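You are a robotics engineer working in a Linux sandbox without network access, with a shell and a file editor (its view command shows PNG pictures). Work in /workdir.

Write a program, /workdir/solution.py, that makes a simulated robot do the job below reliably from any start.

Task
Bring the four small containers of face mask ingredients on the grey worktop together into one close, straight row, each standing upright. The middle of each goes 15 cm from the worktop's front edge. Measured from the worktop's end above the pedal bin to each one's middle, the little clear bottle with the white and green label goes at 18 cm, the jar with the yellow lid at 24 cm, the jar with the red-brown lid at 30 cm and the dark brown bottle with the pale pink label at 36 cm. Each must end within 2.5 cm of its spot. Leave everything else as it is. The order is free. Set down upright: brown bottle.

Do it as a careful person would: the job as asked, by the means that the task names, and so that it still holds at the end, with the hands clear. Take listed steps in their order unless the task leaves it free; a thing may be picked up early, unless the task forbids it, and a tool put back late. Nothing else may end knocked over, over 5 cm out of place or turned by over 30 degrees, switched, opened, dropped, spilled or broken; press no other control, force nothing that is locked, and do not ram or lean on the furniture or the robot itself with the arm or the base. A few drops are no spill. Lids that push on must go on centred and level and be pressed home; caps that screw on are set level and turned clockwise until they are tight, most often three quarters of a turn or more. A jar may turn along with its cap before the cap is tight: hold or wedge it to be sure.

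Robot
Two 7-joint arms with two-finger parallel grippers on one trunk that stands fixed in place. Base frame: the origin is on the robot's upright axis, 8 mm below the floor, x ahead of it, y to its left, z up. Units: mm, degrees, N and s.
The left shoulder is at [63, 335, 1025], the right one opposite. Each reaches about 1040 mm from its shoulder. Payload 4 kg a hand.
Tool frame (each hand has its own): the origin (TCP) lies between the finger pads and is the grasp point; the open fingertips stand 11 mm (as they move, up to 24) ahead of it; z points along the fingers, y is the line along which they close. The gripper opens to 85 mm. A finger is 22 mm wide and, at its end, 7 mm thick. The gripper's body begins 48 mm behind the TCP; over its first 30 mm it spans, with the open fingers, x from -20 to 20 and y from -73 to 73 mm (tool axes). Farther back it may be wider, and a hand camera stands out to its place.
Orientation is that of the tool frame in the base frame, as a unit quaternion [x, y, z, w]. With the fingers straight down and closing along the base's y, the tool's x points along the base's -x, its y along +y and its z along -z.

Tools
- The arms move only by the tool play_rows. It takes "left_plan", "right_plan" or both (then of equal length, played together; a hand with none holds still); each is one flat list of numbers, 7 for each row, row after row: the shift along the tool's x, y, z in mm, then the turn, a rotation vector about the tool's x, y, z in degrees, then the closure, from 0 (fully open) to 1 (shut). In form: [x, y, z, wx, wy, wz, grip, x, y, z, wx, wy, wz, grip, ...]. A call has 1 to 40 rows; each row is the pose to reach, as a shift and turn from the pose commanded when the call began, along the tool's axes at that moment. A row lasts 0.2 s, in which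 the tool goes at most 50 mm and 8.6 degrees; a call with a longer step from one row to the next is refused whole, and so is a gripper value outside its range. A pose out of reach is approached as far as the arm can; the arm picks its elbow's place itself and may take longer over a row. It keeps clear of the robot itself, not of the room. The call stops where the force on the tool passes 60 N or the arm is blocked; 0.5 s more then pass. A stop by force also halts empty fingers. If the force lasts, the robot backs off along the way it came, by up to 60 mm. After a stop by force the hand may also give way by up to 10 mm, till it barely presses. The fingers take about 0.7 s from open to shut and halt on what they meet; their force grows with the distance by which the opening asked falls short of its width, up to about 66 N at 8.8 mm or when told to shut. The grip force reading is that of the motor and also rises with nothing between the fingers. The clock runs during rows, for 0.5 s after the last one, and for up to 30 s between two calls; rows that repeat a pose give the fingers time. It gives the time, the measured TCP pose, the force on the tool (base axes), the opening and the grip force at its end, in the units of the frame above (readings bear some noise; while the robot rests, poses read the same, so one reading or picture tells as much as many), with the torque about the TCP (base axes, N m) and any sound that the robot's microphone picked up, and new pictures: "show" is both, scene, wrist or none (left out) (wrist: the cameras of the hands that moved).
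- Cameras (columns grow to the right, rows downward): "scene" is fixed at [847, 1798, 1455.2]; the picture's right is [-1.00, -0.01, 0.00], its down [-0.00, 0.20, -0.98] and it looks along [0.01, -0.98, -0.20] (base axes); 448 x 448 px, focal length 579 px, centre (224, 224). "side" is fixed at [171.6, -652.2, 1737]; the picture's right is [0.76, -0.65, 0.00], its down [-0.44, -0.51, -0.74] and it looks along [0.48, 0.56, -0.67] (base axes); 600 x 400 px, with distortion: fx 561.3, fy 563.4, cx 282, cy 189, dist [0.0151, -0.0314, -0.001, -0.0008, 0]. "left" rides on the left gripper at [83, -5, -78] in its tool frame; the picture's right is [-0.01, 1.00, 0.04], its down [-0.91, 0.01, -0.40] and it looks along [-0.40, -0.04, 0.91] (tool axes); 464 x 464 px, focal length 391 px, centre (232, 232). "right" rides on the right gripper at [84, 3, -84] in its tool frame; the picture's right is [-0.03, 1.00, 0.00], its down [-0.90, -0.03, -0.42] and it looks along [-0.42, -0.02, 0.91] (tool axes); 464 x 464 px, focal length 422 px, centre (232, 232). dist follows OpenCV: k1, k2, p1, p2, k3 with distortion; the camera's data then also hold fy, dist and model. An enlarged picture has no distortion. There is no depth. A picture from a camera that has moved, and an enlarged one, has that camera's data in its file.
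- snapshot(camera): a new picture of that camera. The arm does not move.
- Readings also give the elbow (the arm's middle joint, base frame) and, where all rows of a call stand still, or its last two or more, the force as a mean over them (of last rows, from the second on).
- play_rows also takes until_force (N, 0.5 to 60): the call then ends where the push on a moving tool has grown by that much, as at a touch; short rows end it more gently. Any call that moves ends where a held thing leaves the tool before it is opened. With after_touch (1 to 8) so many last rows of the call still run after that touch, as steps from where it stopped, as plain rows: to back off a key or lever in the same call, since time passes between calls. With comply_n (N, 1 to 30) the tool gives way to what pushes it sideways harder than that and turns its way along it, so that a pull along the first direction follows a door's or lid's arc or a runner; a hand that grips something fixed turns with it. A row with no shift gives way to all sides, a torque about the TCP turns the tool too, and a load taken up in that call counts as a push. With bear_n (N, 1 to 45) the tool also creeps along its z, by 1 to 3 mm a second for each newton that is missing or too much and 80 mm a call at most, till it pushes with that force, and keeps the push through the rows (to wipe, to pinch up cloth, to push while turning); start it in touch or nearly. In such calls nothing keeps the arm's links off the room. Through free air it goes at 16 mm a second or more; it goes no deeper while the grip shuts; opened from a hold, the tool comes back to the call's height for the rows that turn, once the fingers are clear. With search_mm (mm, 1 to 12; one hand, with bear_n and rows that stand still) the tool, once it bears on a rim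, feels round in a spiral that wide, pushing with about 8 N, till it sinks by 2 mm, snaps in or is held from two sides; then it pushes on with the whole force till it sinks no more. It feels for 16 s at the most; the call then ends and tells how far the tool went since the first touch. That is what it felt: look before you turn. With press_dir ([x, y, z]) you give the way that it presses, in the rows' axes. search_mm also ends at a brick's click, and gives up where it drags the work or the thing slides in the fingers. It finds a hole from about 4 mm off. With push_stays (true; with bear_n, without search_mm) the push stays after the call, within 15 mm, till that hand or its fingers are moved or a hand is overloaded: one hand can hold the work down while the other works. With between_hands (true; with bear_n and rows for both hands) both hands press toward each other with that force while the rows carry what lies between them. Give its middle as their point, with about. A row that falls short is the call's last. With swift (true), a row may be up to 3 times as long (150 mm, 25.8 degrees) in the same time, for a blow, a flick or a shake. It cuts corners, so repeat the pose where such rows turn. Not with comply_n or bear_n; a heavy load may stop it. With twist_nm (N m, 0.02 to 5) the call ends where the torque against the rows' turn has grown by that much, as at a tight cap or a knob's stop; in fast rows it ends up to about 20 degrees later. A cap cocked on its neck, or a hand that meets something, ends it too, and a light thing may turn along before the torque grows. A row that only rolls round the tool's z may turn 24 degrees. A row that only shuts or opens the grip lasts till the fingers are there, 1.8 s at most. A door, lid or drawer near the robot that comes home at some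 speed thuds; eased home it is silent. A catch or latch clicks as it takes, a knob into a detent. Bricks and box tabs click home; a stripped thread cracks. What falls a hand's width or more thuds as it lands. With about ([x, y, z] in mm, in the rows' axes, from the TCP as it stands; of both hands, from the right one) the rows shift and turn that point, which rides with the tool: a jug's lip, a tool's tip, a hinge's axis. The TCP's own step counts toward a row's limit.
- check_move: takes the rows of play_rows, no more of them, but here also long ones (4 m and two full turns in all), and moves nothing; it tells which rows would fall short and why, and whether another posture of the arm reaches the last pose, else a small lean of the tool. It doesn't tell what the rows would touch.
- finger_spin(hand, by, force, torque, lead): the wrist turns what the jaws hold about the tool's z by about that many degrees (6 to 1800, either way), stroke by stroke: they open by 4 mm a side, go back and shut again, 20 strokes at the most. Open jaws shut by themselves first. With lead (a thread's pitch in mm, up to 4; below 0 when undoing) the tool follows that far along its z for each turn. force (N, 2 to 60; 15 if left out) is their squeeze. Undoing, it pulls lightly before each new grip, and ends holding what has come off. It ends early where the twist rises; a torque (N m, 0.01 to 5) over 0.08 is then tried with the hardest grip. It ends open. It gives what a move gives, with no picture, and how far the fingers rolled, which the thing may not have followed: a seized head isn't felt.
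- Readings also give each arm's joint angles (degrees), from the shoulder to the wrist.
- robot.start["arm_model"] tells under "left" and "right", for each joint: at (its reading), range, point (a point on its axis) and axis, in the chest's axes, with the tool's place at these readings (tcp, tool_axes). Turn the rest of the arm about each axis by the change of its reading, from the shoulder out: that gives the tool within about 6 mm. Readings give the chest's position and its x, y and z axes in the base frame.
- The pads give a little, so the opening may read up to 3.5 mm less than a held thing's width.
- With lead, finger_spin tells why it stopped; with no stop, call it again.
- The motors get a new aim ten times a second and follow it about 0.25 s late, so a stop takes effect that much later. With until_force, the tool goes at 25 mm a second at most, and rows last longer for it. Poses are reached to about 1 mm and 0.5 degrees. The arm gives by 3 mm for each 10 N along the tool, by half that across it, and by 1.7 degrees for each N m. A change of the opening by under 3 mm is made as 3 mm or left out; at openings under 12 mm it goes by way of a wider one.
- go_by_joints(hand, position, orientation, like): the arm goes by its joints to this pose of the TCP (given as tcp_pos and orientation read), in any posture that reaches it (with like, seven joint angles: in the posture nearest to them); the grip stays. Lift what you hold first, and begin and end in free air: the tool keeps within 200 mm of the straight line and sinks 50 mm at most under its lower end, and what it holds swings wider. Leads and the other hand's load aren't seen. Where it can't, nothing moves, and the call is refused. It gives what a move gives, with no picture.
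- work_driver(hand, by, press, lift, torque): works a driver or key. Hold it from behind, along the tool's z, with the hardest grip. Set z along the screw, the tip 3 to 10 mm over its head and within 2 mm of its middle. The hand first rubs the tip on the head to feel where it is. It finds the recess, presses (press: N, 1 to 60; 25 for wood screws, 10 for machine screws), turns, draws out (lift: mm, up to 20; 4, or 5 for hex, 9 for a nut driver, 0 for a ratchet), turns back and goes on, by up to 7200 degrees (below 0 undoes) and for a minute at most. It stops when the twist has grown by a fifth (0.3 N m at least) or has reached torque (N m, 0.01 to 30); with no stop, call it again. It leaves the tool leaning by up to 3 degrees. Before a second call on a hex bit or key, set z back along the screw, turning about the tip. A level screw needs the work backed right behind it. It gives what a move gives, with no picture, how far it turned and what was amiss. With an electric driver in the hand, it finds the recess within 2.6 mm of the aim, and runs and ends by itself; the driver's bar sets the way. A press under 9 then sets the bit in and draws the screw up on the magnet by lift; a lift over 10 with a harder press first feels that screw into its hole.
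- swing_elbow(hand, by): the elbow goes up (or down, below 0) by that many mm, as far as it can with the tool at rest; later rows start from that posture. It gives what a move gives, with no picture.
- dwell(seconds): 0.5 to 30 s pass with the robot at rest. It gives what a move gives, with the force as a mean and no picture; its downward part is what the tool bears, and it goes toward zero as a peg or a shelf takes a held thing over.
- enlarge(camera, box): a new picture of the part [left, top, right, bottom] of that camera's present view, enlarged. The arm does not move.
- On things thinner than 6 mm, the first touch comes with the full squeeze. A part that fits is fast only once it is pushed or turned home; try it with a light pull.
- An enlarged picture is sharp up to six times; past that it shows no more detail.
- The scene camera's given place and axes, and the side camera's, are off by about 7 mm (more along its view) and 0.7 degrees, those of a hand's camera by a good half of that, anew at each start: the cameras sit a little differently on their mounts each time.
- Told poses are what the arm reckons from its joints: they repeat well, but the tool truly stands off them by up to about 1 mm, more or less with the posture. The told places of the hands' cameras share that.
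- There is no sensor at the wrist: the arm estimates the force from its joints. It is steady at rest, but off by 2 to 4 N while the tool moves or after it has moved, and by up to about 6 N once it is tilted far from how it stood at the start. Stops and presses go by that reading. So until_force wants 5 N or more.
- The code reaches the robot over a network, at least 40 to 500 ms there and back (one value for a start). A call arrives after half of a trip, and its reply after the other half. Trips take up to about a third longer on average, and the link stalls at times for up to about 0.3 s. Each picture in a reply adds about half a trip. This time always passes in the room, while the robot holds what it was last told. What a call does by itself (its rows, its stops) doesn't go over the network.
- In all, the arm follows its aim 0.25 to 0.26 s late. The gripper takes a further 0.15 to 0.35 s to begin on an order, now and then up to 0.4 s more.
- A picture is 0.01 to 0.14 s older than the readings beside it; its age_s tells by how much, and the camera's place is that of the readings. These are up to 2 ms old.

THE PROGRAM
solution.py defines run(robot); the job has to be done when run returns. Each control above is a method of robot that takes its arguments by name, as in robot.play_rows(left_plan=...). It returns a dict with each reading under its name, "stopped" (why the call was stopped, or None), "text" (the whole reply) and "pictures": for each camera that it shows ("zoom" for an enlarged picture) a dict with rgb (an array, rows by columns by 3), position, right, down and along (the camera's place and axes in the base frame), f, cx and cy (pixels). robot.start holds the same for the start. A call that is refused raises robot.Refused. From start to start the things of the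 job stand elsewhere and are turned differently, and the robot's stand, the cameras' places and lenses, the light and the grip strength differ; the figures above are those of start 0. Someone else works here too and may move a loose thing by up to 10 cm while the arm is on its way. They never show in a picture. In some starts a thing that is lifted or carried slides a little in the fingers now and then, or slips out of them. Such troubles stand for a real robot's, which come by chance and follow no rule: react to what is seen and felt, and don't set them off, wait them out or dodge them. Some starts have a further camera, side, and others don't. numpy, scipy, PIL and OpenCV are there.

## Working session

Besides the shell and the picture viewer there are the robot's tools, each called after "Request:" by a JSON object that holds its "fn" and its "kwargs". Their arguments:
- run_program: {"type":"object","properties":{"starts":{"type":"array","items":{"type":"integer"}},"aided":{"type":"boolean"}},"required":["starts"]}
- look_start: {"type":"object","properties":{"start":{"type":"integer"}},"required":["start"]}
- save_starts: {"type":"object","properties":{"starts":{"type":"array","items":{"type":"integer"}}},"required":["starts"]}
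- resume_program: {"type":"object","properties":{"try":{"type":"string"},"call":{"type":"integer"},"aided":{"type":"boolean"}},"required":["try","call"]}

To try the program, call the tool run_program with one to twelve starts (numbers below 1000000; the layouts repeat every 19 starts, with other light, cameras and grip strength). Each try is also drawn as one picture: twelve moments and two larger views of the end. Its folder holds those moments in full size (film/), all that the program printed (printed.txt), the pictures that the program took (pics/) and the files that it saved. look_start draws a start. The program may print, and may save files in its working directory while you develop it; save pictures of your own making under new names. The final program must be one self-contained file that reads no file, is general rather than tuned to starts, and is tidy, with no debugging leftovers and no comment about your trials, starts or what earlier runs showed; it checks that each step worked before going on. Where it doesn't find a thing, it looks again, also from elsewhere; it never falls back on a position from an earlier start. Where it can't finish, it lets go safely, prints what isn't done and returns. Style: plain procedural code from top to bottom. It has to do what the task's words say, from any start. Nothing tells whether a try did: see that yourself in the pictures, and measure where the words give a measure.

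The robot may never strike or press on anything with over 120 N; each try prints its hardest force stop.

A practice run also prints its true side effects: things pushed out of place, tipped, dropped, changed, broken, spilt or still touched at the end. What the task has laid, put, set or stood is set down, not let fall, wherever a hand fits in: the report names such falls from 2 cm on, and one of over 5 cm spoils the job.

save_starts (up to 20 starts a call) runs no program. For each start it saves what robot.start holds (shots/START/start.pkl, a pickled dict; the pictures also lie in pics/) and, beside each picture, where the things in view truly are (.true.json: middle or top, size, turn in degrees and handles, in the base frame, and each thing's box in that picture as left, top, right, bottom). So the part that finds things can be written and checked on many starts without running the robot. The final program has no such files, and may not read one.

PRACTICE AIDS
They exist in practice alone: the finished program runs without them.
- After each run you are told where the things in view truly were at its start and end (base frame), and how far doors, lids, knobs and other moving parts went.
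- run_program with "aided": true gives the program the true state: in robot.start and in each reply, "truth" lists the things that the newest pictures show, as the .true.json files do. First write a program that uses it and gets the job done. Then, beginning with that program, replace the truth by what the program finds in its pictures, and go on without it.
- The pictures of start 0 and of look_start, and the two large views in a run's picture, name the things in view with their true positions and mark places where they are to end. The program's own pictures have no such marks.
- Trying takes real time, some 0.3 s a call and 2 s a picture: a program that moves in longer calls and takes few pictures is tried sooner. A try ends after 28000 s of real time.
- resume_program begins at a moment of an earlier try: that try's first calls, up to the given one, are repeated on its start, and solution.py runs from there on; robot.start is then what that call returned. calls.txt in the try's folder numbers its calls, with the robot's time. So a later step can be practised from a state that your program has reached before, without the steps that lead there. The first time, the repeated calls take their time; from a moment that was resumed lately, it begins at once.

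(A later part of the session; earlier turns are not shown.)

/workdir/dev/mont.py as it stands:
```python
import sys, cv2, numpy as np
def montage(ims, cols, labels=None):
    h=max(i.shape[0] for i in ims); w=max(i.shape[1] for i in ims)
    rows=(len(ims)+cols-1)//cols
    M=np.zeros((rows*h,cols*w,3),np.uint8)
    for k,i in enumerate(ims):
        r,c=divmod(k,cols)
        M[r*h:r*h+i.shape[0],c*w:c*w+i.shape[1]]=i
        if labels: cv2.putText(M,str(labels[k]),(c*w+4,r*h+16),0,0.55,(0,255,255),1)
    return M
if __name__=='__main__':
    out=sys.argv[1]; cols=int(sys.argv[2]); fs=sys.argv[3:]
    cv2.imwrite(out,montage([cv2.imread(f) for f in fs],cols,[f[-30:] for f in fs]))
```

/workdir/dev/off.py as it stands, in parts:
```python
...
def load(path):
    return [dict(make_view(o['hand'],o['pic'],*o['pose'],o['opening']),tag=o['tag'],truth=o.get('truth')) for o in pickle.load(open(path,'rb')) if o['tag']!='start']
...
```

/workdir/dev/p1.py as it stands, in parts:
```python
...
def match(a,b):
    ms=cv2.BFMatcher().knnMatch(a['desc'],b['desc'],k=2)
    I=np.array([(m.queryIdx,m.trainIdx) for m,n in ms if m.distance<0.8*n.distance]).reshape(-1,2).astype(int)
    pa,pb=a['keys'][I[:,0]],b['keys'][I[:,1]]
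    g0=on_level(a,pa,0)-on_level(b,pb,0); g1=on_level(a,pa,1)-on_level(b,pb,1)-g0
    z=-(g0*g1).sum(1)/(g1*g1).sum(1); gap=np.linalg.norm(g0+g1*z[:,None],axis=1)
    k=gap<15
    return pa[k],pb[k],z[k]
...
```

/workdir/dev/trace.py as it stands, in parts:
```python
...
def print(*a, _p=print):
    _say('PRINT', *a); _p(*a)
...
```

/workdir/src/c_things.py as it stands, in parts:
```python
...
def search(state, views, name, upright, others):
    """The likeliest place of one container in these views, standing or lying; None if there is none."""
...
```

Request:
{"fn": "run_program", "kwargs": {"starts": [157953,5021,8008,15], "aided": true}}

```text
start 157953: the program ran to its end; ended at 299 s after 131 calls; force stops 0; side effects: none; picture: runs/019_start157953/film.png
truly, at the start (base frame, mm): oil dropper bottle middle [569.0, -267.0, 948.0], turned -1.0 degrees; right sink unit worktop top [855.0, 73.0, 908.0], turned -91.0 degrees; spice jar middle [750.0, 188.0, 958.0], turned 174.0 degrees; turmeric jar middle [566.0, 133.0, 945.0], turned -1.0 degrees; rose water bottle middle [685.0, -205.0, 960.0], turned -5.0 degrees; lid middle [566.0, 133.0, 977.0], turned -1.0 degrees; yellow sponge middle [651.0, 269.0, 924.0]; lid middle [569.0, -267.0, 983.0], turned -1.0 degrees; lid middle [750.0, 188.0, 1003.0], turned 174.0 degrees; lid middle [685.0, -205.0, 1005.0], turned -5.0 degrees
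truly, at the end (base frame, mm): oil dropper bottle middle [681.0, -161.0, 948.0], turned 13.0 degrees; right sink unit worktop top [855.0, 73.0, 908.0], turned -91.0 degrees; spice jar middle [681.0, -100.0, 958.0], turned 174.0 degrees; turmeric jar middle [682.0, -41.0, 945.0], turned -17.0 degrees; rose water bottle middle [683.0, 19.0, 960.0], turned -19.0 degrees; yellow sponge middle [651.0, 269.0, 924.0]; lid middle [681.0, -161.0, 983.0], turned 13.0 degrees; lid middle [681.0, -100.0, 1003.0], turned 174.0 degrees
Done: the jar with the yellow lid stands 11 mm from its spot.
Done: the jar with the red-brown lid stands 11 mm from its spot.
Done: the brown bottle stands 11 mm from its spot.
Done: the clear bottle stands 10 mm from its spot.

start 5021: the program ran to its end; ended at 337 s after 149 calls; force stops 0; side effects: none; picture: runs/019_start5021/film.png
truly, at the start (base frame, mm): oil dropper bottle middle [529.0, -141.0, 957.0], turned -47.0 degrees; right sink unit worktop top [964.0, -60.0, 917.0], turned -137.0 degrees; spice jar middle [906.0, 148.0, 967.0], turned -98.0 degrees; turmeric jar middle [814.0, 139.0, 954.0], turned -47.0 degrees; rose water bottle middle [606.0, -174.0, 969.0], turned 15.0 degrees; lid middle [529.0, -141.0, 992.0], turned -47.0 degrees; lid middle [606.0, -174.0, 1014.0], turned 15.0 degrees
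truly, at the end (base frame, mm): oil dropper bottle middle [684.0, -104.0, 957.0], turned 5.0 degrees; right sink unit worktop top [964.0, -60.0, 917.0], turned -137.0 degrees; spice jar middle [724.0, -65.0, 967.0], turned -84.0 degrees; turmeric jar middle [771.0, -23.0, 954.0], turned -2.0 degrees; rose water bottle middle [815.0, 17.0, 969.0], turned 37.0 degrees; lid middle [684.0, -104.0, 992.0], turned 5.0 degrees
Looking again: the right hand did not get there (stopped in row 3 (right hand): the arm was blocked; the commanded pose is now the measured one).
Done: the jar with the yellow lid stands 3 mm from its spot.
Done: the jar with the red-brown lid stands 1 mm from its spot.
Done: the brown bottle stands 3 mm from its spot.
Done: the clear bottle stands 1 mm from its spot.

start 8008: the program ran to its end; ended at 307 s after 132 calls; force stops 0; side effects: none; picture: runs/019_start8008/film.png
truly, at the start (base frame, mm): oil dropper bottle middle [462.0, -189.0, 941.0], turned -48.0 degrees; right sink unit worktop top [908.0, -109.0, 901.0], turned -138.0 degrees; spice jar middle [720.0, -70.0, 951.0], turned 136.0 degrees; turmeric jar middle [753.0, 85.0, 938.0], turned -48.0 degrees; rose water bottle middle [541.0, -204.0, 953.0], turned -78.0 degrees; lid middle [462.0, -189.0, 976.0], turned -48.0 degrees; lid middle [541.0, -204.0, 998.0], turned -78.0 degrees; lid middle [720.0, -70.0, 996.0], turned 136.0 degrees; lid middle [753.0, 85.0, 970.0], turned -48.0 degrees
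truly, at the end (base frame, mm): oil dropper bottle middle [621.0, -141.0, 941.0], turned -19.0 degrees; right sink unit worktop top [908.0, -109.0, 901.0], turned -138.0 degrees; spice jar middle [665.0, -102.0, 951.0], turned 114.0 degrees; turmeric jar middle [708.0, -64.0, 938.0], turned 19.0 degrees; rose water bottle middle [755.0, -24.0, 953.0], turned -25.0 degrees; lid middle [621.0, -141.0, 976.0], turned -19.0 degrees; lid middle [665.0, -102.0, 996.0], turned 114.0 degrees
Done: the jar with the yellow lid stands 8 mm from its spot.
Done: the jar with the red-brown lid stands 7 mm from its spot.
Done: the brown bottle stands 6 mm from its spot.
Done: the clear bottle stands 8 mm from its spot.

start 15: the program ran to its end; ended at 290 s after 130 calls; force stops 0; side effects: none; picture: runs/019_start15/film.png
truly, at the start (base frame, mm): oil dropper bottle middle [518.0, -11.0, 951.0], turned -41.0 degrees; right sink unit worktop top [893.0, 62.0, 911.0], turned -131.0 degrees; spice jar middle [761.0, 220.0, 961.0], turned -67.0 degrees; turmeric jar middle [770.0, 300.0, 947.0], turned -41.0 degrees; rose water bottle middle [624.0, -146.0, 962.0], turned -39.0 degrees; lid middle [518.0, -11.0, 985.0], turned -41.0 degrees; lid middle [624.0, -146.0, 1007.0], turned -39.0 degrees
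truly, at the end (base frame, mm): oil dropper bottle middle [619.0, -14.0, 951.0], turned -11.0 degrees; right sink unit worktop top [893.0, 62.0, 911.0], turned -131.0 degrees; spice jar middle [659.0, 33.0, 961.0], turned -164.0 degrees; turmeric jar middle [698.0, 79.0, 947.0], turned -10.0 degrees; rose water bottle middle [736.0, 125.0, 962.0], turned -53.0 degrees
truly, parts that move: left sink unit cupboard door turns from 0 (shut) to 94 (open) degrees: 0 at the start, 0 to 0 on the way, 0 at the end
Done: the jar with the yellow lid stands 1 mm from its spot.
Done: the jar with the red-brown lid stands 2 mm from its spot.
Done: the brown bottle stands 1 mm from its spot.
Done: the clear bottle stands 1 mm from its spot.
```

```bash
cd /workdir; grep -n -B14 -A8 "was blocked" runs/019_start5021/trace.txt | head -40 | cut -c1-220; grep -l "was blocked\|fell short" runs/01*/trace.txt; python3 dev/clut.py runs/019_start*; d=runs/017_start157953/pics && python3 dev/mont.py dev/o2.png 3 $d/092_left.png $d/094_left.png $d/098_left.png $d/109_left.png $d/144_right.png $d/156_right.png
```

```text
109-  t 182. l 3  [120.4 516.1  68.7  60.1  60. ] open 42.2 38.9 F [-1.8  1.2  1.8] J [ 32.  57.  23.  58.  42.  24. -74.] 
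110-  t 184.2 l 8  [120.8 516.   97.6  60.1  60.1] open 42.2 39.1 F [-1.7  0.9 -3.4] J [ 31.  54.  21.  56.  41.  26. -70.] 
111-  t 188.5 l 19  [ 70.6 359.   97.5  60.2  60. ] open 42.2 39.1 F [-1.3 -1.8 -1.1] J [ 57.  45.  38.  83.  48.  23. -91.] 
112-  t 193.5 l 18  [149.  238.1  97.9  74.5  60.5] open 42.2 39.1 F [-1.4 -0.7 -2.3] J [ 60.  62.  32.  43.  33.  65. -86.] 
113-  photo 31 oil[71, 42, 42]/0 spi[149, 236, 81]/0 tur[151, 299, 39]/0 ros[152, 358, 54]/0 dis[417, 275, 65]/0 dis[382, 610, 22]/0
114-  t 197.3 l 16 {'until_force': 8} [149.9 238.2  69.2  74.4  60.3] open 42.2 39.6 F [-0.7 -0.1  3.7] J [ 61.  63.  33.  45.  33.  62. -90.] 
115-  t 200.5 l 3  [149.8 238.1  68.2  74.5  60.1] open 57.1 0. F [-2.3 -0.2 -1.8] J [ 61.  63.  32.  45.  33.  63. -89.] 
116-  t 202.9 l 9  [149.5 238.1 164.8  74.4  60.2] open 57.1 0.1 F [-1.5  0.3 -1.9] J [ 58.  59.  31.  35.  32.  72. -79.] 
117-  t 204.2 l 4  [138.  197.4 170.2  75.1  60.1] open 85.3 0. F [-0.3 -0.6 -1.8] J [ 63.  58.  32.  36.  32.  75. -81.] 
118-  photo 32 oil[71, 42, 42]/0 spi[149, 236, 52]/0 tur[151, 299, 39]/0 ros[152, 358, 54]/0 dis[417, 275, 65]/0
119-confirm True jar with the yellow lid [ 0.5 -3.5  0. ] 0.86 0.74
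120-path clear bottle right [71.5 42.  73.  97.5 30. ] [150.  180.   73.   82.5  30. ] 0.01
121-MOVE clear bottle right [71.5 42.  43.  97.5 30. ] [150.  180.   43.   82.5  30. ] 4.
122-  t 212.2 l 16  [-368.4  317.1  336.6   46.9   27.9] open 85.3 0.1 F [-0.2  0.6 -0.9] J [ 59. -19.  42.  85.  20.  82. -14.] 
123:  t 220.9 r 19  [ 200.6 -114.6  507.8   56.6   93. ] open 85.3 0. F [-0.4  1.9  0.2] J [ 35. -30.  27. 114.  92.   2. -99.] stopped in row 2 (right hand): the arm was blocked (upper arm on something outside); the com
124-  photo 33 oil[71, 42, 42]/0 spi[149, 236, 52]/0 tur[151, 299, 39]/0 ros[152, 358, 54]/0
125:  t 222.2 r 18  [ 202.1 -112.3  503.2   56.4   92.4] open 85.3 0. F [ 0.   2.  -0.6] J [ 37. -30.  28. 115.  94.   3. -94.] stopped in row 3 (right hand): the arm was blocked; the commanded pose is now the measured o
126:PRINT Looking again: the right hand did not get there (stopped in row 3 (right hand): the arm was blocked; the commanded pose is now the measured one).
127-  t 226.6 r 19  [ 95.   47.1 243.  103.8  22.1] open 85.3 0. F [0.9 1.4 1.7] J [  19.   16.   13.   71.  159.  -79. -129.] 
128-  photo 34 oil[71, 42, 42]/0 spi[149, 236, 52]/0 tur[151, 299, 39]/0 ros[152, 358, 54]/0 dis[417, 275, 65]/0
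129-  t 229.9 r 13  [ 170.3 -187.2  335.5   47.    28.2] open 85.3 0.1 F [1.4 2.5 1. ] J [ -10.  -10.    0.   85.  175.  -78. -170.] 
130-  t 249.6 r 8  [ 51.6 -11.3 242.6  69.3  22.2] open 85.3 0. F [0.9 1.  1.3] J [ -3.   3. -26.  87.   2.  68.  -1.] 
131-  photo 35 oil[71, 42, 42]/0 spi[149, 236, 52]/0 tur[151, 299, 39]/0 ros[152, 358, 54]/0
132-  t 252.2 r 8  [265.    6.4 242.8  75.9  21.9] open 85.3 0. F [0.5 2.8 1. ] J [-17.  25. -23.  60.  -1.  77.  27.] 
133-  photo 36 oil[71, 42, 42]/0 spi[149, 236, 52]/0 tur[151, 299, 39]/0 ros[152, 358, 54]/0 dis[417, 275, 65]/0
134-  t 254.4 r 8  [293.3  53.8 243.   45.1  22.1] open 85.3 0. F [-1.5  1.4  1.7] J [ -1.  30. -11.  51.   9.  78. -10.] 
runs/019_start5021/trace.txt
```

View /workdir/dev/o.png

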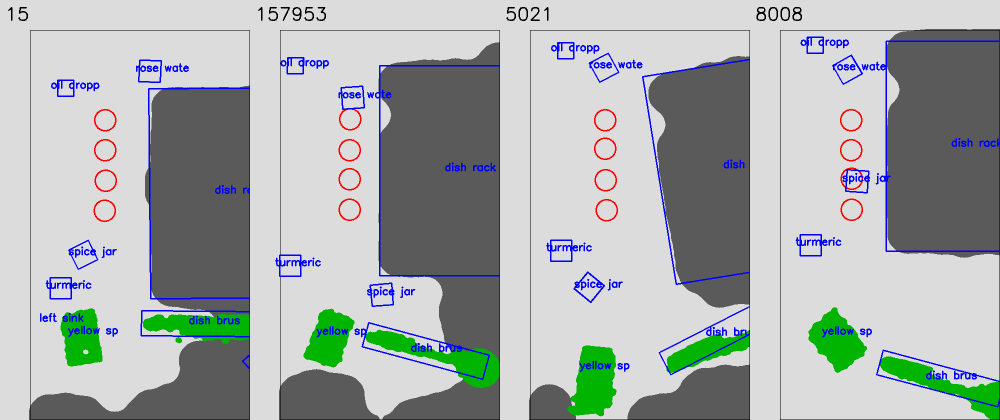

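View /workdir/dev/o2.png

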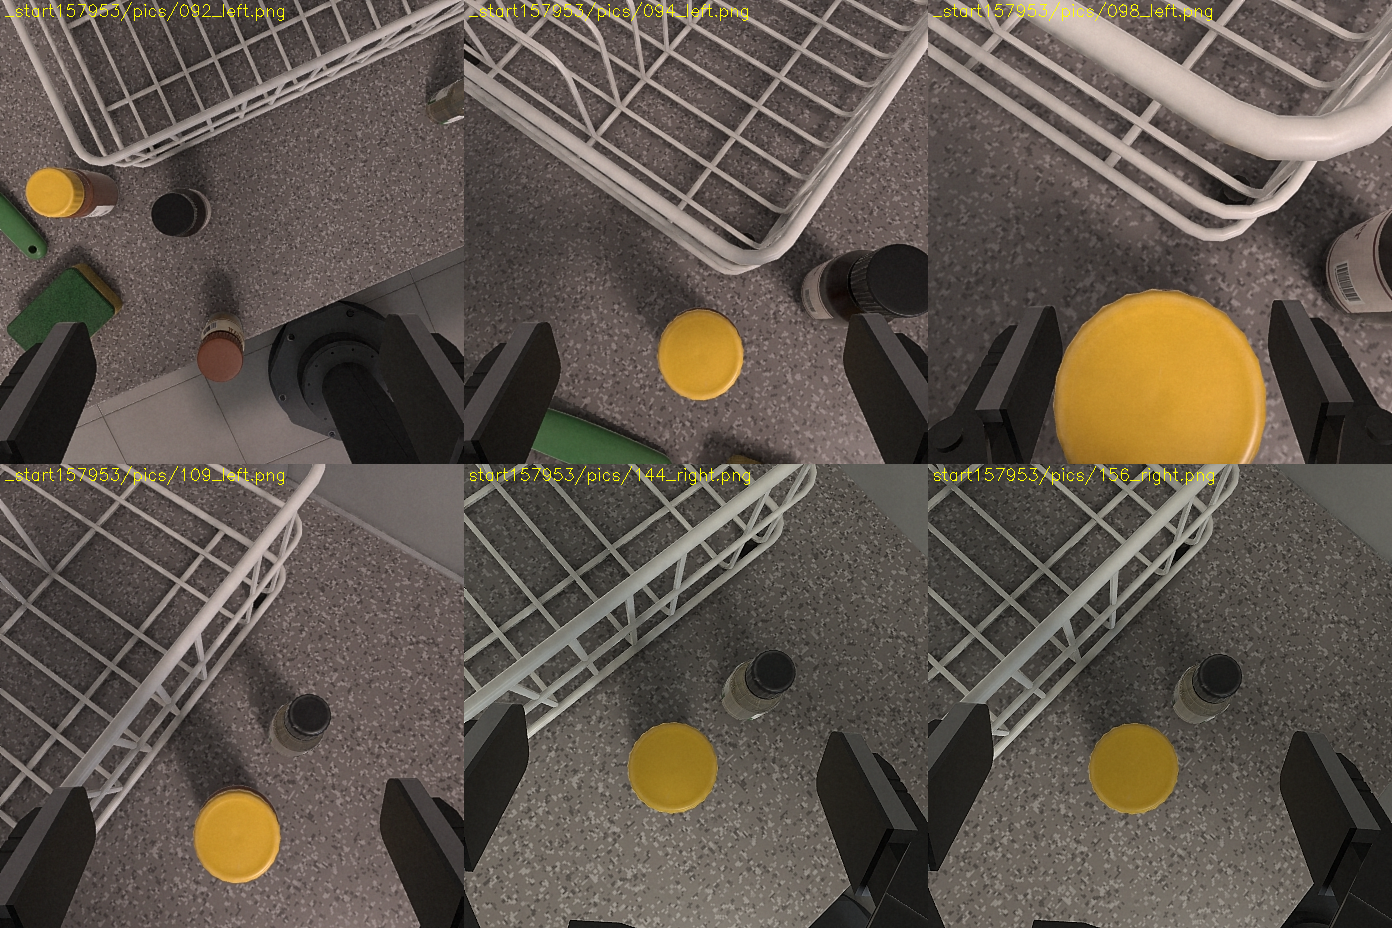

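```bash
cd /workdir && grep " r [0-9]" runs/019_start5021/trace.txt | sed -E 's/open.*J/J/' | cut -c1-260 | sed -n 14,34p; ls runs/019_start5021/film; grep -n "go_by" runs/019_start5021/calls.txt; sed -n '86,96p' runs/019_start5021/calls.txt; python3 -c "
import pickle; s=pickle.load(open('shots/5/start.pkl','rb')); print(s['arm_model']['right']); print(s['arm_model']['left']); print({k:v['position'] for k,v in s['pictures'].items()})"; cat runs/019_start5021/pics/000_s*.json | tr -d ' \n' | cut -c1-900
```

```text
  t 49.5 r 16  [ 171.4 -186.6  333.    47.    28.3] J [-41. -11. -22.  84. -13.  79.  18.] 
  t 122.5 r 14  [ 69.2 269.3 282.2  75.7  33.9] J [ 16.  40. -41.  36.  33.  76. -11.] 
  t 125. r 8  [ 43.8 418.8 170.2  52.4  54.9] J [ 38.  53. -16.  40.  58.  51. -60.] 
  t 127. r 3  [ 44.3 418.7 170.3  52.4  54.9] J [ 38.  53. -16.  40.  58.  51. -60.] 
  t 131. r 17 {'until_force': 10} [ 62.8 443.1 121.9  52.4  54.9] J [ 37.  59. -14.  36.  58.  48. -60.] 
  t 135. r 17 {'until_force': 10} [ 63.  443.   41.   52.5  55.1] J [ 38.  62. -10.  44.  64.  40. -72.] 
  t 137. r 3  [ 63.  443.   41.4  52.4  55.1] J [ 38.  62. -10.  44.  64.  40. -72.] 
  t 139.3 r 9  [ 63.5 443.   72.2  52.4  55.2] J [ 38.  61. -11.  43.  62.  42. -69.] 
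  t 145.1 r 26  [150.5 299.6  72.8  97.5  54.6] J [  2.  46. -19.  76. 127. -24. -96.] 
  t 149.2 r 17 {'until_force': 8} [150.1 300.4  41.3  97.9  55. ] J [ -1.  49. -23.  78. 124. -21. -89.] 
  t 151.6 r 3  [150.2 300.3  41.4  97.8  55. ] J [ -1.  49. -23.  78. 123. -21. -89.] 
  t 154.4 r 11  [150.4 300.7 166.1  97.8  54.7] J [   7.   39.   -8.   68.  132.  -37. -111.] 
  t 155.6 r 3  [154.1 270.6 169.5  97.3  55.1] J [   4.   36.  -10.   74.  130.  -35. -106.] 
  t 163.2 r 15  [ 171.5 -187.1  335.7   46.8   27.8] J [  -9.  -10.    1.   84.  175.  -78. -170.] 
  t 220.9 r 19  [ 200.6 -114.6  507.8   56.6   93. ] J [ 35. -30.  27. 114.  92.   2. -99.] stopped in row 2 (right hand): the arm was blocked (upper arm on something outside); the commanded pose is now the measured one
  t 222.2 r 18  [ 202.1 -112.3  503.2   56.4   92.4] J [ 37. -30.  28. 115.  94.   3. -94.] stopped in row 3 (right hand): the arm was blocked; the commanded pose is now the measured one
  t 226.6 r 19  [ 95.   47.1 243.  103.8  22.1] J [  19.   16.   13.   71.  159.  -79. -129.] 
  t 229.9 r 13  [ 170.3 -187.2  335.5   47.    28.2] J [ -10.  -10.    0.   85.  175.  -78. -170.] 
  t 249.6 r 8  [ 51.6 -11.3 242.6  69.3  22.2] J [ -3.   3. -26.  87.   2.  68.  -1.] 
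  t 252.2 r 8  [265.    6.4 242.8  75.9  21.9] J [-17.  25. -23.  60.  -1.  77.  27.] 
  t 254.4 r 8  [293.3  53.8 243.   45.1  22.1] J [ -1.  30. -11.  51.   9.  78. -10.] 
00_0s.png
01_21s.png
02_43s.png
03_55s.png
04_89s.png
05_119s.png
06_145s.png
07_173s.png
08_204s.png
09_247s.png
10_297s.png
11_337s.png
1:1 7.4 s go_by_joints
2:2 15.1 s go_by_joints
75:75 164.2 s go_by_joints
94:94 219.8 s go_by_joints
101:101 247.4 s go_by_joints
117:117 271.9 s go_by_joints
86 193.5 s play_rows
87 193.5 s snapshot
88 197.3 s play_rows
89 200.5 s play_rows
90 202.9 s play_rows
91 204.2 s play_rows
92 204.3 s snapshot
93 212.2 s play_rows
94 219.8 s go_by_joints
95 220.9 s play_rows
96 221.0 s snapshot
{'at': [15.16, 2.03, -15.91, 80.25, 0.55, 97.78, 149.02], 'range': [[-175.0, 175.0], [-126.0, 126.0], [-175.0, 175.0], [2.0, 145.0], [-175.0, 175.0], [-117.0, 117.0], [-175.0, 175.0]], 'point': [[60.0, -330.0, -128.4], [61.4, -335.2, 0.0], [70.3, -339.4, 210.2], [74.2, -332.0, 420.6], [247.9, -220.2, 448.9], [337.8, -166.1, 463.3], [337.7, -165.8, 295.8]], 'axis': [[0.0, 0.0, 1.0], [-0.2615, 0.9652, 0.0], [-0.0342, -0.0093, -0.9994], [-0.5159, 0.8566, 0.0097], [-0.8494, -0.51, -0.1356], [-0.5148, 0.8573, 0.0003], [-0.0001, -0.0004, 1.0]], 'slides': [False, False, False, False, False, False, False], 'tcp': [337.7, -165.8, 153.8], 'tool_axes': [[-1.0, -0.0001, -0.0001], [-0.0001, 1.0, 0.0004], [0.0001, 0.0004, -1.0]]}
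{'at': [29.3, 1.69, -0.84, 77.77, 0.03, 100.56, 149.72], 'range': [[-175.0, 175.0], [-126.0, 126.0], [-175.0, 175.0], [2.0, 145.0], [-175.0, 175.0], [-117.0, 117.0], [-175.0, 175.0]], 'point': [[60.0, 330.0, -128.4], [62.6, 334.7, 0.0], [71.2, 337.2, 210.3], [73.4, 328.7, 420.6], [247.4, 220.3, 458.7], [337.3, 167.8, 478.1], [337.2, 167.7, 310.6]], 'axis': [[0.0, 0.0, -1.0], [0.4894, 0.872, 0.0], [0.0257, -0.0144, 0.9996], [0.5022, 0.8648, -0.0004], [0.8502, -0.4936, 0.1829], [0.5021, 0.8648, 0.0], [-0.0004, 0.0002, -1.0]], 'slides': [False, False, False, False, False, False, False], 'tcp': [337.1, 167.7, 168.6], 'tool_axes': [[-1.0, -0.0025, 0.0004], [-0.0025, 1.0, 0.0002], [-0.0004, 0.0002, -1.0]]}
{'scene': array([ 717.6, 1085.4, 1333.2]), 'right': array([ 260.7, -159.7, 1257.9]), 'left': array([ 256.9,  168.5, 1271.4]), 'side': array([ 230. , -536.8, 1870.4])}
{"position":[242.4,894.2,1424.2],"right":[-0.8859,-0.4639,0.0],"down":[-0.1518,0.2898,-0.945],"along":[0.4384,-0.8371,-0.3272],"f":388.3,"cx":224.0,"cy":224.0,"age_s":0.107}{"position":[343.6,-748.5,1764.6],"right":[0.884,-0.4675,0.0],"down":[-0.314,-0.5938,-0.7408],"along":[0.3463,0.6549,-0.6717],"f":550.3,"cx":289.0,"cy":192.3,"fy":550.8,"dist":[0.0439,-0.0195,-0.0003,0.0006,0],"model":"radial","age_s":0.117}
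```

View /workdir/runs/019_start5021/film.png

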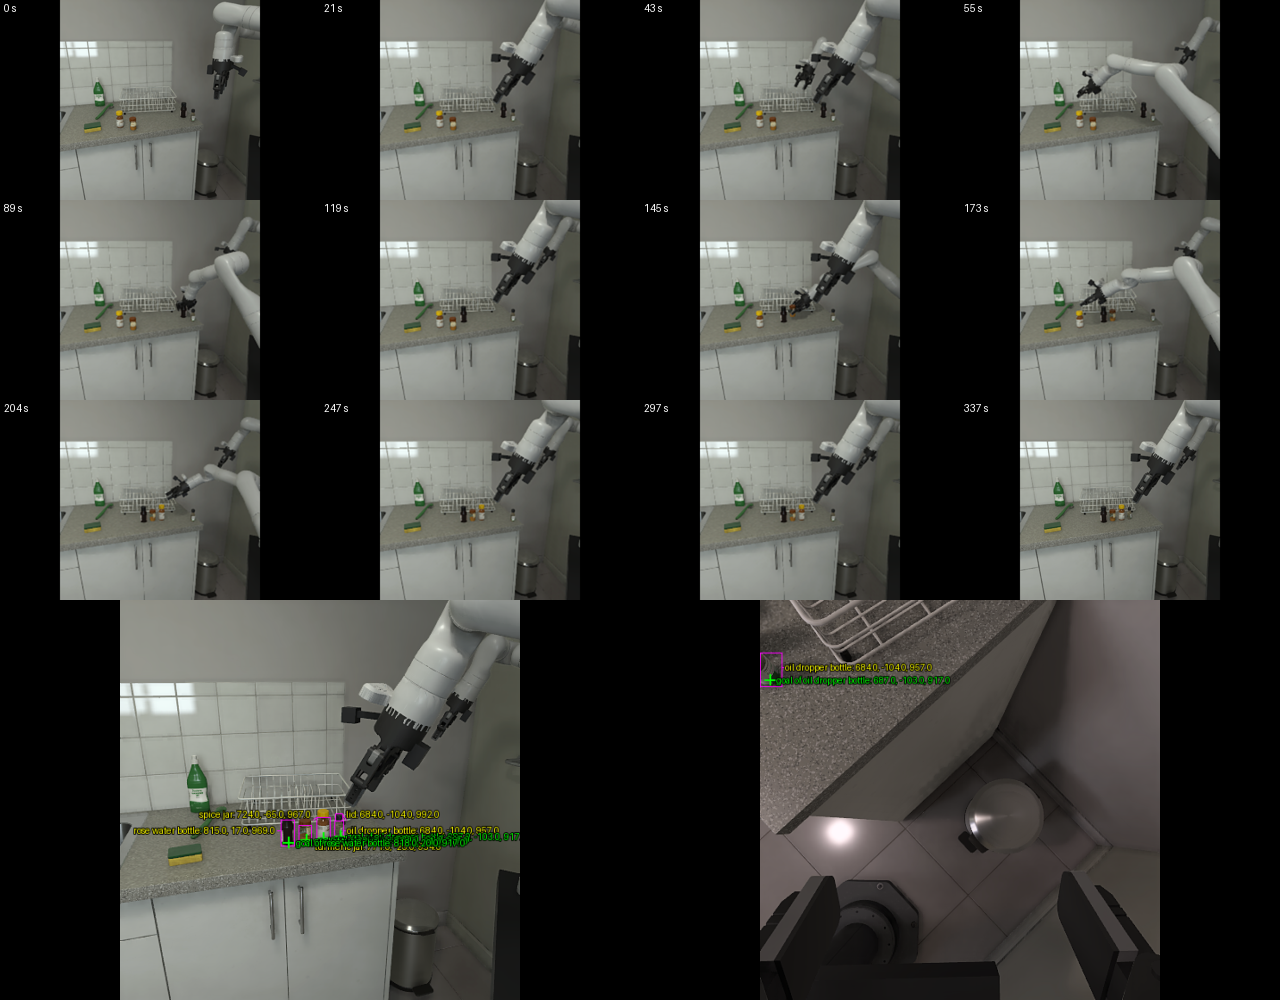

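```bash
cd /workdir && cat > dev/elbow.py <<'EOF'
import glob,re,pickle,sys,numpy as np
for f in sorted(sum((glob.glob(p+'/trace.txt') for p in sys.argv[1:]),[])):
    st=pickle.load(open(f[:-9]+'state.pkl','rb')); best=(1e9,); flips=0; last={'l':1,'r':1}; big=0; low=1e9
    for l in open(f):
        m=re.match(r'  t (\S+) ([lr]) .*J \[([^\]]*)\]',l)
        if not m: continue
        J=np.array(m[3].split(),float); flips+=J[5]<0<=last[m[2]]; last[m[2]]=J[5]; big=max(big,abs(J[:3:2]).max())
        if m[2]=='r':
            a,b=np.radians(J[:2]); e=np.array([62,-332,1025])+421*np.array([np.sin(b)*np.cos(a),np.sin(b)*np.sin(a),np.cos(b)])
            e=(e-st['origin'])@st['axes']; best=min(best,(round(e[1]),m[1],J.astype(int).tolist()))
    print(f[5:-10],'sh',round(((np.array([62,-332,0])-st['origin'])@st['axes'])[1]),best,'flips',flips,'maxJ13',big,'gbj',open(f[:-9]+'calls.txt').read().count('go_by')-2)
EOF
python3 dev/elbow.py 'runs/01*'; grep -c go_by runs/01[78]*/calls.txt | tr '\n' ' ' | sed 's/runs.//g; s/.calls.txt//g'
```

```text
010_start13 sh 1 (-103, '202.9', [-20, 34, -36, 99, -4, 24, 40]) flips 0 maxJ13 129.0 gbj 0
010_start14 sh -357 (-373, '19.2', [-16, -4, -23, 79, 9, 72, -18]) flips 2 maxJ13 100.0 gbj 1
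010_start17 sh -430 (-448, '18.6', [-15, -5, -23, 80, 9, 71, -18]) flips 0 maxJ13 53.0 gbj 0
010_start2 sh -370 (-498, '455.', [-114, 19, -130, 84, 21, 80, -12]) flips 0 maxJ13 175.0 gbj 10
010_start5 sh -429 (-474, '175.6', [-9, -10, 1, 84, 175, -78, -170]) flips 1 maxJ13 67.0 gbj 1
012_start15 sh -424 (-440, '17.', [-8, -4, -17, 80, 10, 71, -19]) flips 1 maxJ13 130.0 gbj 2
012_start16 sh 41 (-50, '33.', [-16, 35, -39, 47, 10, 84, 31]) flips 0 maxJ13 43.0 gbj 2
012_start17 sh -429 (-479, '458.3', [-2, -10, 6, 85, -3, 78, 8]) flips 0 maxJ13 100.0 gbj 1
012_start18 sh -421 (-465, '281.4', [-5, -10, 4, 85, -4, 78, 9]) flips 1 maxJ13 79.0 gbj 3
012_start2 sh -370 (-484, '911.5', [-125, 16, -134, 84, 15, 78, -7]) flips 1 maxJ13 155.0 gbj 5
013_start15 sh -424 (-461, '165.1', [-10, -10, 1, 84, -6, 78, 11]) flips 0 maxJ13 50.0 gbj 0
013_start3425 sh -429 (-559, '187.', [-106, 21, -128, 83, 26, 82, -16]) flips 0 maxJ13 128.0 gbj 0
013_start5021 sh -430 (-481, '163.6', [-7, -11, 3, 86, 175, -77, -169]) flips 1 maxJ13 142.0 gbj 3
013_start8008 sh -362 (-421, '308.7', [-1, -11, 6, 85, -2, 78, 7]) flips 0 maxJ13 69.0 gbj 3
014_start1003 sh -425 (-599, '342.', [86, -31, 45, 86, 39, 90, -31]) flips 0 maxJ13 152.0 gbj 2
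014_start2021 sh -372 (-506, '465.3', [-108, 21, -129, 84, 26, 81, -17]) flips 0 maxJ13 129.0 gbj 4
015_start11 sh -425 (-487, '505.5', [11, -11, 15, 85, 1, 78, 5]) flips 0 maxJ13 62.0 gbj 2
015_start13 sh -1 (-104, '226.6', [-20, 34, -36, 99, -4, 24, 40]) flips 0 maxJ13 129.0 gbj 0
015_start2 sh -370 (-507, '421.1', [63, -20, 44, 86, 22, 82, -15]) flips 0 maxJ13 158.0 gbj 1
015_start4 sh -136 (-178, '44.7', [-14, 43, -36, 40, 12, 73, 24]) flips 0 maxJ13 127.0 gbj 3
016_start13 sh 0 (-195, '422.', [-34, 46, -64, 98, 44, 31, 0]) flips 0 maxJ13 84.0 gbj 1
016_start16 sh 42 (-56, '38.3', [-12, 48, -34, 27, 10, 77, 27]) flips 0 maxJ13 39.0 gbj 0
016_start2 sh -370 (-392, '19.8', [-10, -5, -17, 80, 9, 71, -18]) flips 0 maxJ13 85.0 gbj 0
016_start9 sh -362 (-407, '465.9', [-11, -10, -1, 85, -5, 78, 10]) flips 0 maxJ13 72.0 gbj 1
019_start15 sh -424 (-463, '168.7', [-8, -10, 2, 85, -4, 78, 10]) flips 0 maxJ13 51.0 gbj 1
019_start157953 sh -3 (-92, '31.6', [-30, 26, -47, 65, 8, 77, 31]) flips 1 maxJ13 128.0 gbj 2
019_start5021 sh -429 (-639, '222.2', [37, -30, 28, 115, 94, 3, -94]) flips 2 maxJ13 64.0 gbj 4
019_start8008 sh -362 (-415, '306.6', [-2, -10, 6, 85, -3, 78, 9]) flips 0 maxJ13 58.0 gbj 3
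017_start116747:3 017_start157953:2 017_start281786:3 017_start532417:3 017_start689949:3 017_start707890:4 017_start729742:5 017_start77404:5 017_start785061:3 017_start789035:3 018_start169623:2 018_start279073:3 018_start497737:3 018_start583551:4 018_start61800:3 018_start65546:3 018_start696943:3 018_start722413:4 018_start732914:3 018_start80831:3 
```

```bash
cd /workdir && for r in 014_start1003:342 014_start2021:465 013_start3425:187 015_start2:421; do echo $r; grep " r [0-9]" runs/${r%:*}/trace.txt | sed -E 's/open.*J/J/' | grep -B5 -A3 "t ${r#*:}\." | cut -c1-130; done; echo; grep -h " l [0-9]" runs/01[3-9]*/trace.txt | sed -E 's/open.*J/J/' | python3 -c "
import sys,re,numpy as np
L=[(np.array(re.search(r'J \[([^\]]*)',l)[1].split(),float),l) for l in sys.stdin]
for J,l in sorted(L,key=lambda x:-abs(x[0][:3:2]).max())[:14]: print(l[:120].rstrip())"; grep -n "cramped\|\"elbow\|_elbow" src/e_act.py
```

```text
014_start1003:342
  t 291. r 3  [ 55.4 210.2  68.7  52.6  50. ] J [ 84.  37.  50. 103.  10.   9. -49.] 
  t 293.5 r 9  [ 55.7 210.1 170.   52.6  49.9] J [ 85.  28.  50.  94.  12.  24. -44.] 
  t 294.8 r 3  [ 46.5 198.3 170.   52.6  50. ] J [ 88.  27.  52.  96.  14.  24. -46.] 
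  t 308.9 r 15  [ 238.8 -214.8  339.4   40.6   27.9] J [ 87. -31.  46.  86.  39.  92. -32.] 
  t 337.9 r 15  [ 97.5  48.5 242.8 107.8  21.6] J [152. -41.  80.  76.  40.  85.   7.] 
  t 342. r 15  [ 238.7 -215.9  337.9   40.6   28.2] J [ 86. -31.  45.  86.  39.  90. -31.] 
  t 350.4 r 10  [ 52.7 -12.5 243.5  74.1  22. ] J [  0.   1. -33.  90.   0.  67.   1.] 
  t 353.1 r 8  [266.2   7.8 242.8  79.2  22. ] J [-12.  20. -28.  68.  -0.  74.  27.] 
  t 355.9 r 8  [294.7  52.5 242.4  47.9  21.8] J [  4.  25. -17.  60.  11.  75. -11.] 
014_start2021:465
  t 447.2 r 12  [150.2 239.1  98.6  89.9  40.2] J [-22.  44. -61.  86.  39.  33.   1.] 
  t 451.4 r 17 {'until_force': 8} [149.6 239.8  67.9  90.   40.1] J [-20.  46. -58.  88.  40.  29.   0.] 
  t 454. r 3  [149.5 239.5  67.9  90.   40. ] J [-20.  46. -58.  88.  40.  29.   0.] 
  t 456.4 r 9  [149.7 239.1 165.7  90.   40. ] J [-22.  41. -65.  78.  33.  43.   5.] 
  t 457.6 r 3  [149.8 240.1 169.6  90.   40. ] J [-22.  41. -65.  77.  33.  44.   6.] 
  t 465.3 r 13  [ 169.8 -137.2  338.8   45.4   28.4] J [-108.   21. -129.   84.   26.   81.  -17.] 
  t 474.9 r 9  [119.  111.3 293.6  63.4  22. ] J [  6.  17. -19.  63.   7.  79.  -5.] 
  t 478.3 r 9  [100.5  69.8 169.4  30.3  35. ] J [ 22.   9. -14. 101.  37.  52. -69.] 
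  t 480.4 r 3  [ 99.5  70.4 169.1  30.3  35. ] J [ 22.   9. -14. 101.  37.  52. -69.] 
013_start3425:187
  t 162.5 r 8  [ 62.4 442.3  72.   67.4  50. ] J [ 31.  58. -14.  46.  42.  33. -40.] 
  t 169. r 28  [150.6 299.6  72.1  97.4  50.2] J [-15.  60. -66.  71.  47.  30.   9.] 
  t 173.9 r 17 {'until_force': 8} [149.  300.3  43.   97.4  50.2] J [-14.  62. -63.  73.  48.  26.   8.] stopped in row 17 (right 
  t 175.7 r 3  [149.6 299.5  42.9  97.4  50.2] J [-15.  62. -63.  73.  48.  26.   8.] 
  t 178.6 r 10  [149.5 300.1 170.1  97.2  50. ] J [-13.  55. -70.  61.  40.  42.  13.] 
  t 187. r 15  [ 172.7 -187.2  333.    46.8   28. ] J [-106.   21. -128.   83.   26.   82.  -16.] 
  t 246.1 r 13  [ 95.2  48.2 241.9 103.3  22. ] J [-30.  34. -80.  69.  28.  81.  16.] 
  t 249. r 9  [ 52.1 -12.4 243.3  69.   22.2] J [-43.  13. -80.  86.  19.  70. -15.] 
  t 251.8 r 8  [264.6   7.9 242.6  75.7  22. ] J [-35.  36. -70.  59.  32.  82.   8.] 
015_start2:421
  t 407.9 r 8  [293.   53.9 243.3  43.4  22.3] J [ 43.  28.  68.  71. -32.  76.  18.] 
  t 409.9 r 6  [151.7  65.9 242.6  35.9  22.3] J [ 78.  23.  82.  82. -19.  72.  -8.] 
  t 412.4 r 9  [111.4 178.2 242.8  70.8  21.8] J [ 58.  28.  61.  67. -32.  77.  22.] 
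  t 415. r 9  [131.5 286.2 241.4 108.7  25. ] J [ 28.  46.  40.  28. -50.  95.  50.] 
  t 417.1 r 7  [142.2 367.2 233.3  84.3  34.2] J [ 38.  47.  48.  35. -50.  76.  28.] 
  t 421.1 r 15  [ 204.8 -136.   348.6   45.4   27.9] J [ 63. -20.  44.  86.  22.  82. -15.] 
  t 448.6 r 10  [ 91.7 158.2 291.3  72.1  21.8] J [ 58.  23.  56.  63. -25.  82.  17.] 
  t 453.4 r 19  [125.5 185.4 170.5 -19.1  24.8] J [ 57.  54.  74.  43. -30. 100. -72.] 
  t 455.4 r 3  [125.6 185.3 170.7 -19.1  24.8] J [ 57.  54.  74.  43. -30. 100. -72.] 

  t 922.7 l 16  [-323.1  383.1  349.9   45.2   28.1] J [132.  13. 158.  85. -17.  81.  25.]
  t 212.6 l 15  [-76.3 658.8 347.4  -5.9  28. ] J [-113.   19. -129.   84.   21.   80.  -13.]
  t 283. l 14  [-119.4  705.1  340.     0.8   28.4] J [-102.   23. -128.   84.   29.   83.  -20.]
  t 302.3 l 19  [-178.1  598.6  349.3    5.1   28.1] J [ -99.   24. -127.   83.   31.   84.  -21.]
  t 284.1 l 24  [149.8 360.   94.2 -82.4  50. ] J [-17.  78. -97.  40.  44.  80.  62.]
  t 288.9 l 16 {'until_force': 8} [150.  360.8  65.8 -82.3  50.1] J [-18.  81. -96.  43.  44.  77.  63.]
  t 291.7 l 3  [149.9 360.9  65.8 -82.4  50.2] J [-18.  81. -96.  43.  44.  77.  63.]
  t 294.5 l 9  [150.1 360.8 164.2 -82.3  50.1] J [-13.  72. -96.  30.  40.  87.  63.]
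  t 296.7 l 3  [147.3 373.3 169.6 -82.5  49.9] J [-14.  72. -96.  30.  39.  88.  64.]
  t 404.5 l 16  [-322.9  387.2  348.4   44.8   27.9] J [ 85. -30.  46.  86.  37.  90. -29.]
  t 279.4 l 3  [133.1 373.9 169.8 -60.   50. ] J [-25.  55. -82.  78.  42.  42.  16.]
  t 278.2 l 9  [139.  359.6 165.4 -60.   50. ] J [-23.  55. -80.  76.  42.  41.  16.]
  t 269.5 l 16  [139.6 360.3  94.7 -60.1  49.8] J [-23.  59. -75.  83.  46.  32.  15.]
  t 273.4 l 16 {'until_force': 8} [139.9 359.3  64.9 -60.   50. ] J [-23.  61. -73.  85.  49.  28.  13.]
49:            state["cramped"].add(hand)
91:            state["cramped"].discard(hand)
94:            state["cramped"].add(hand)
101:    if hand in state["cramped"] or joints[5] < 0 or np.abs(joints[:5:2]).max() > 135:
328:             "things": {}, "mishaps": [], "alarms": 0, "rightings": 0, "cramped": set()}
```

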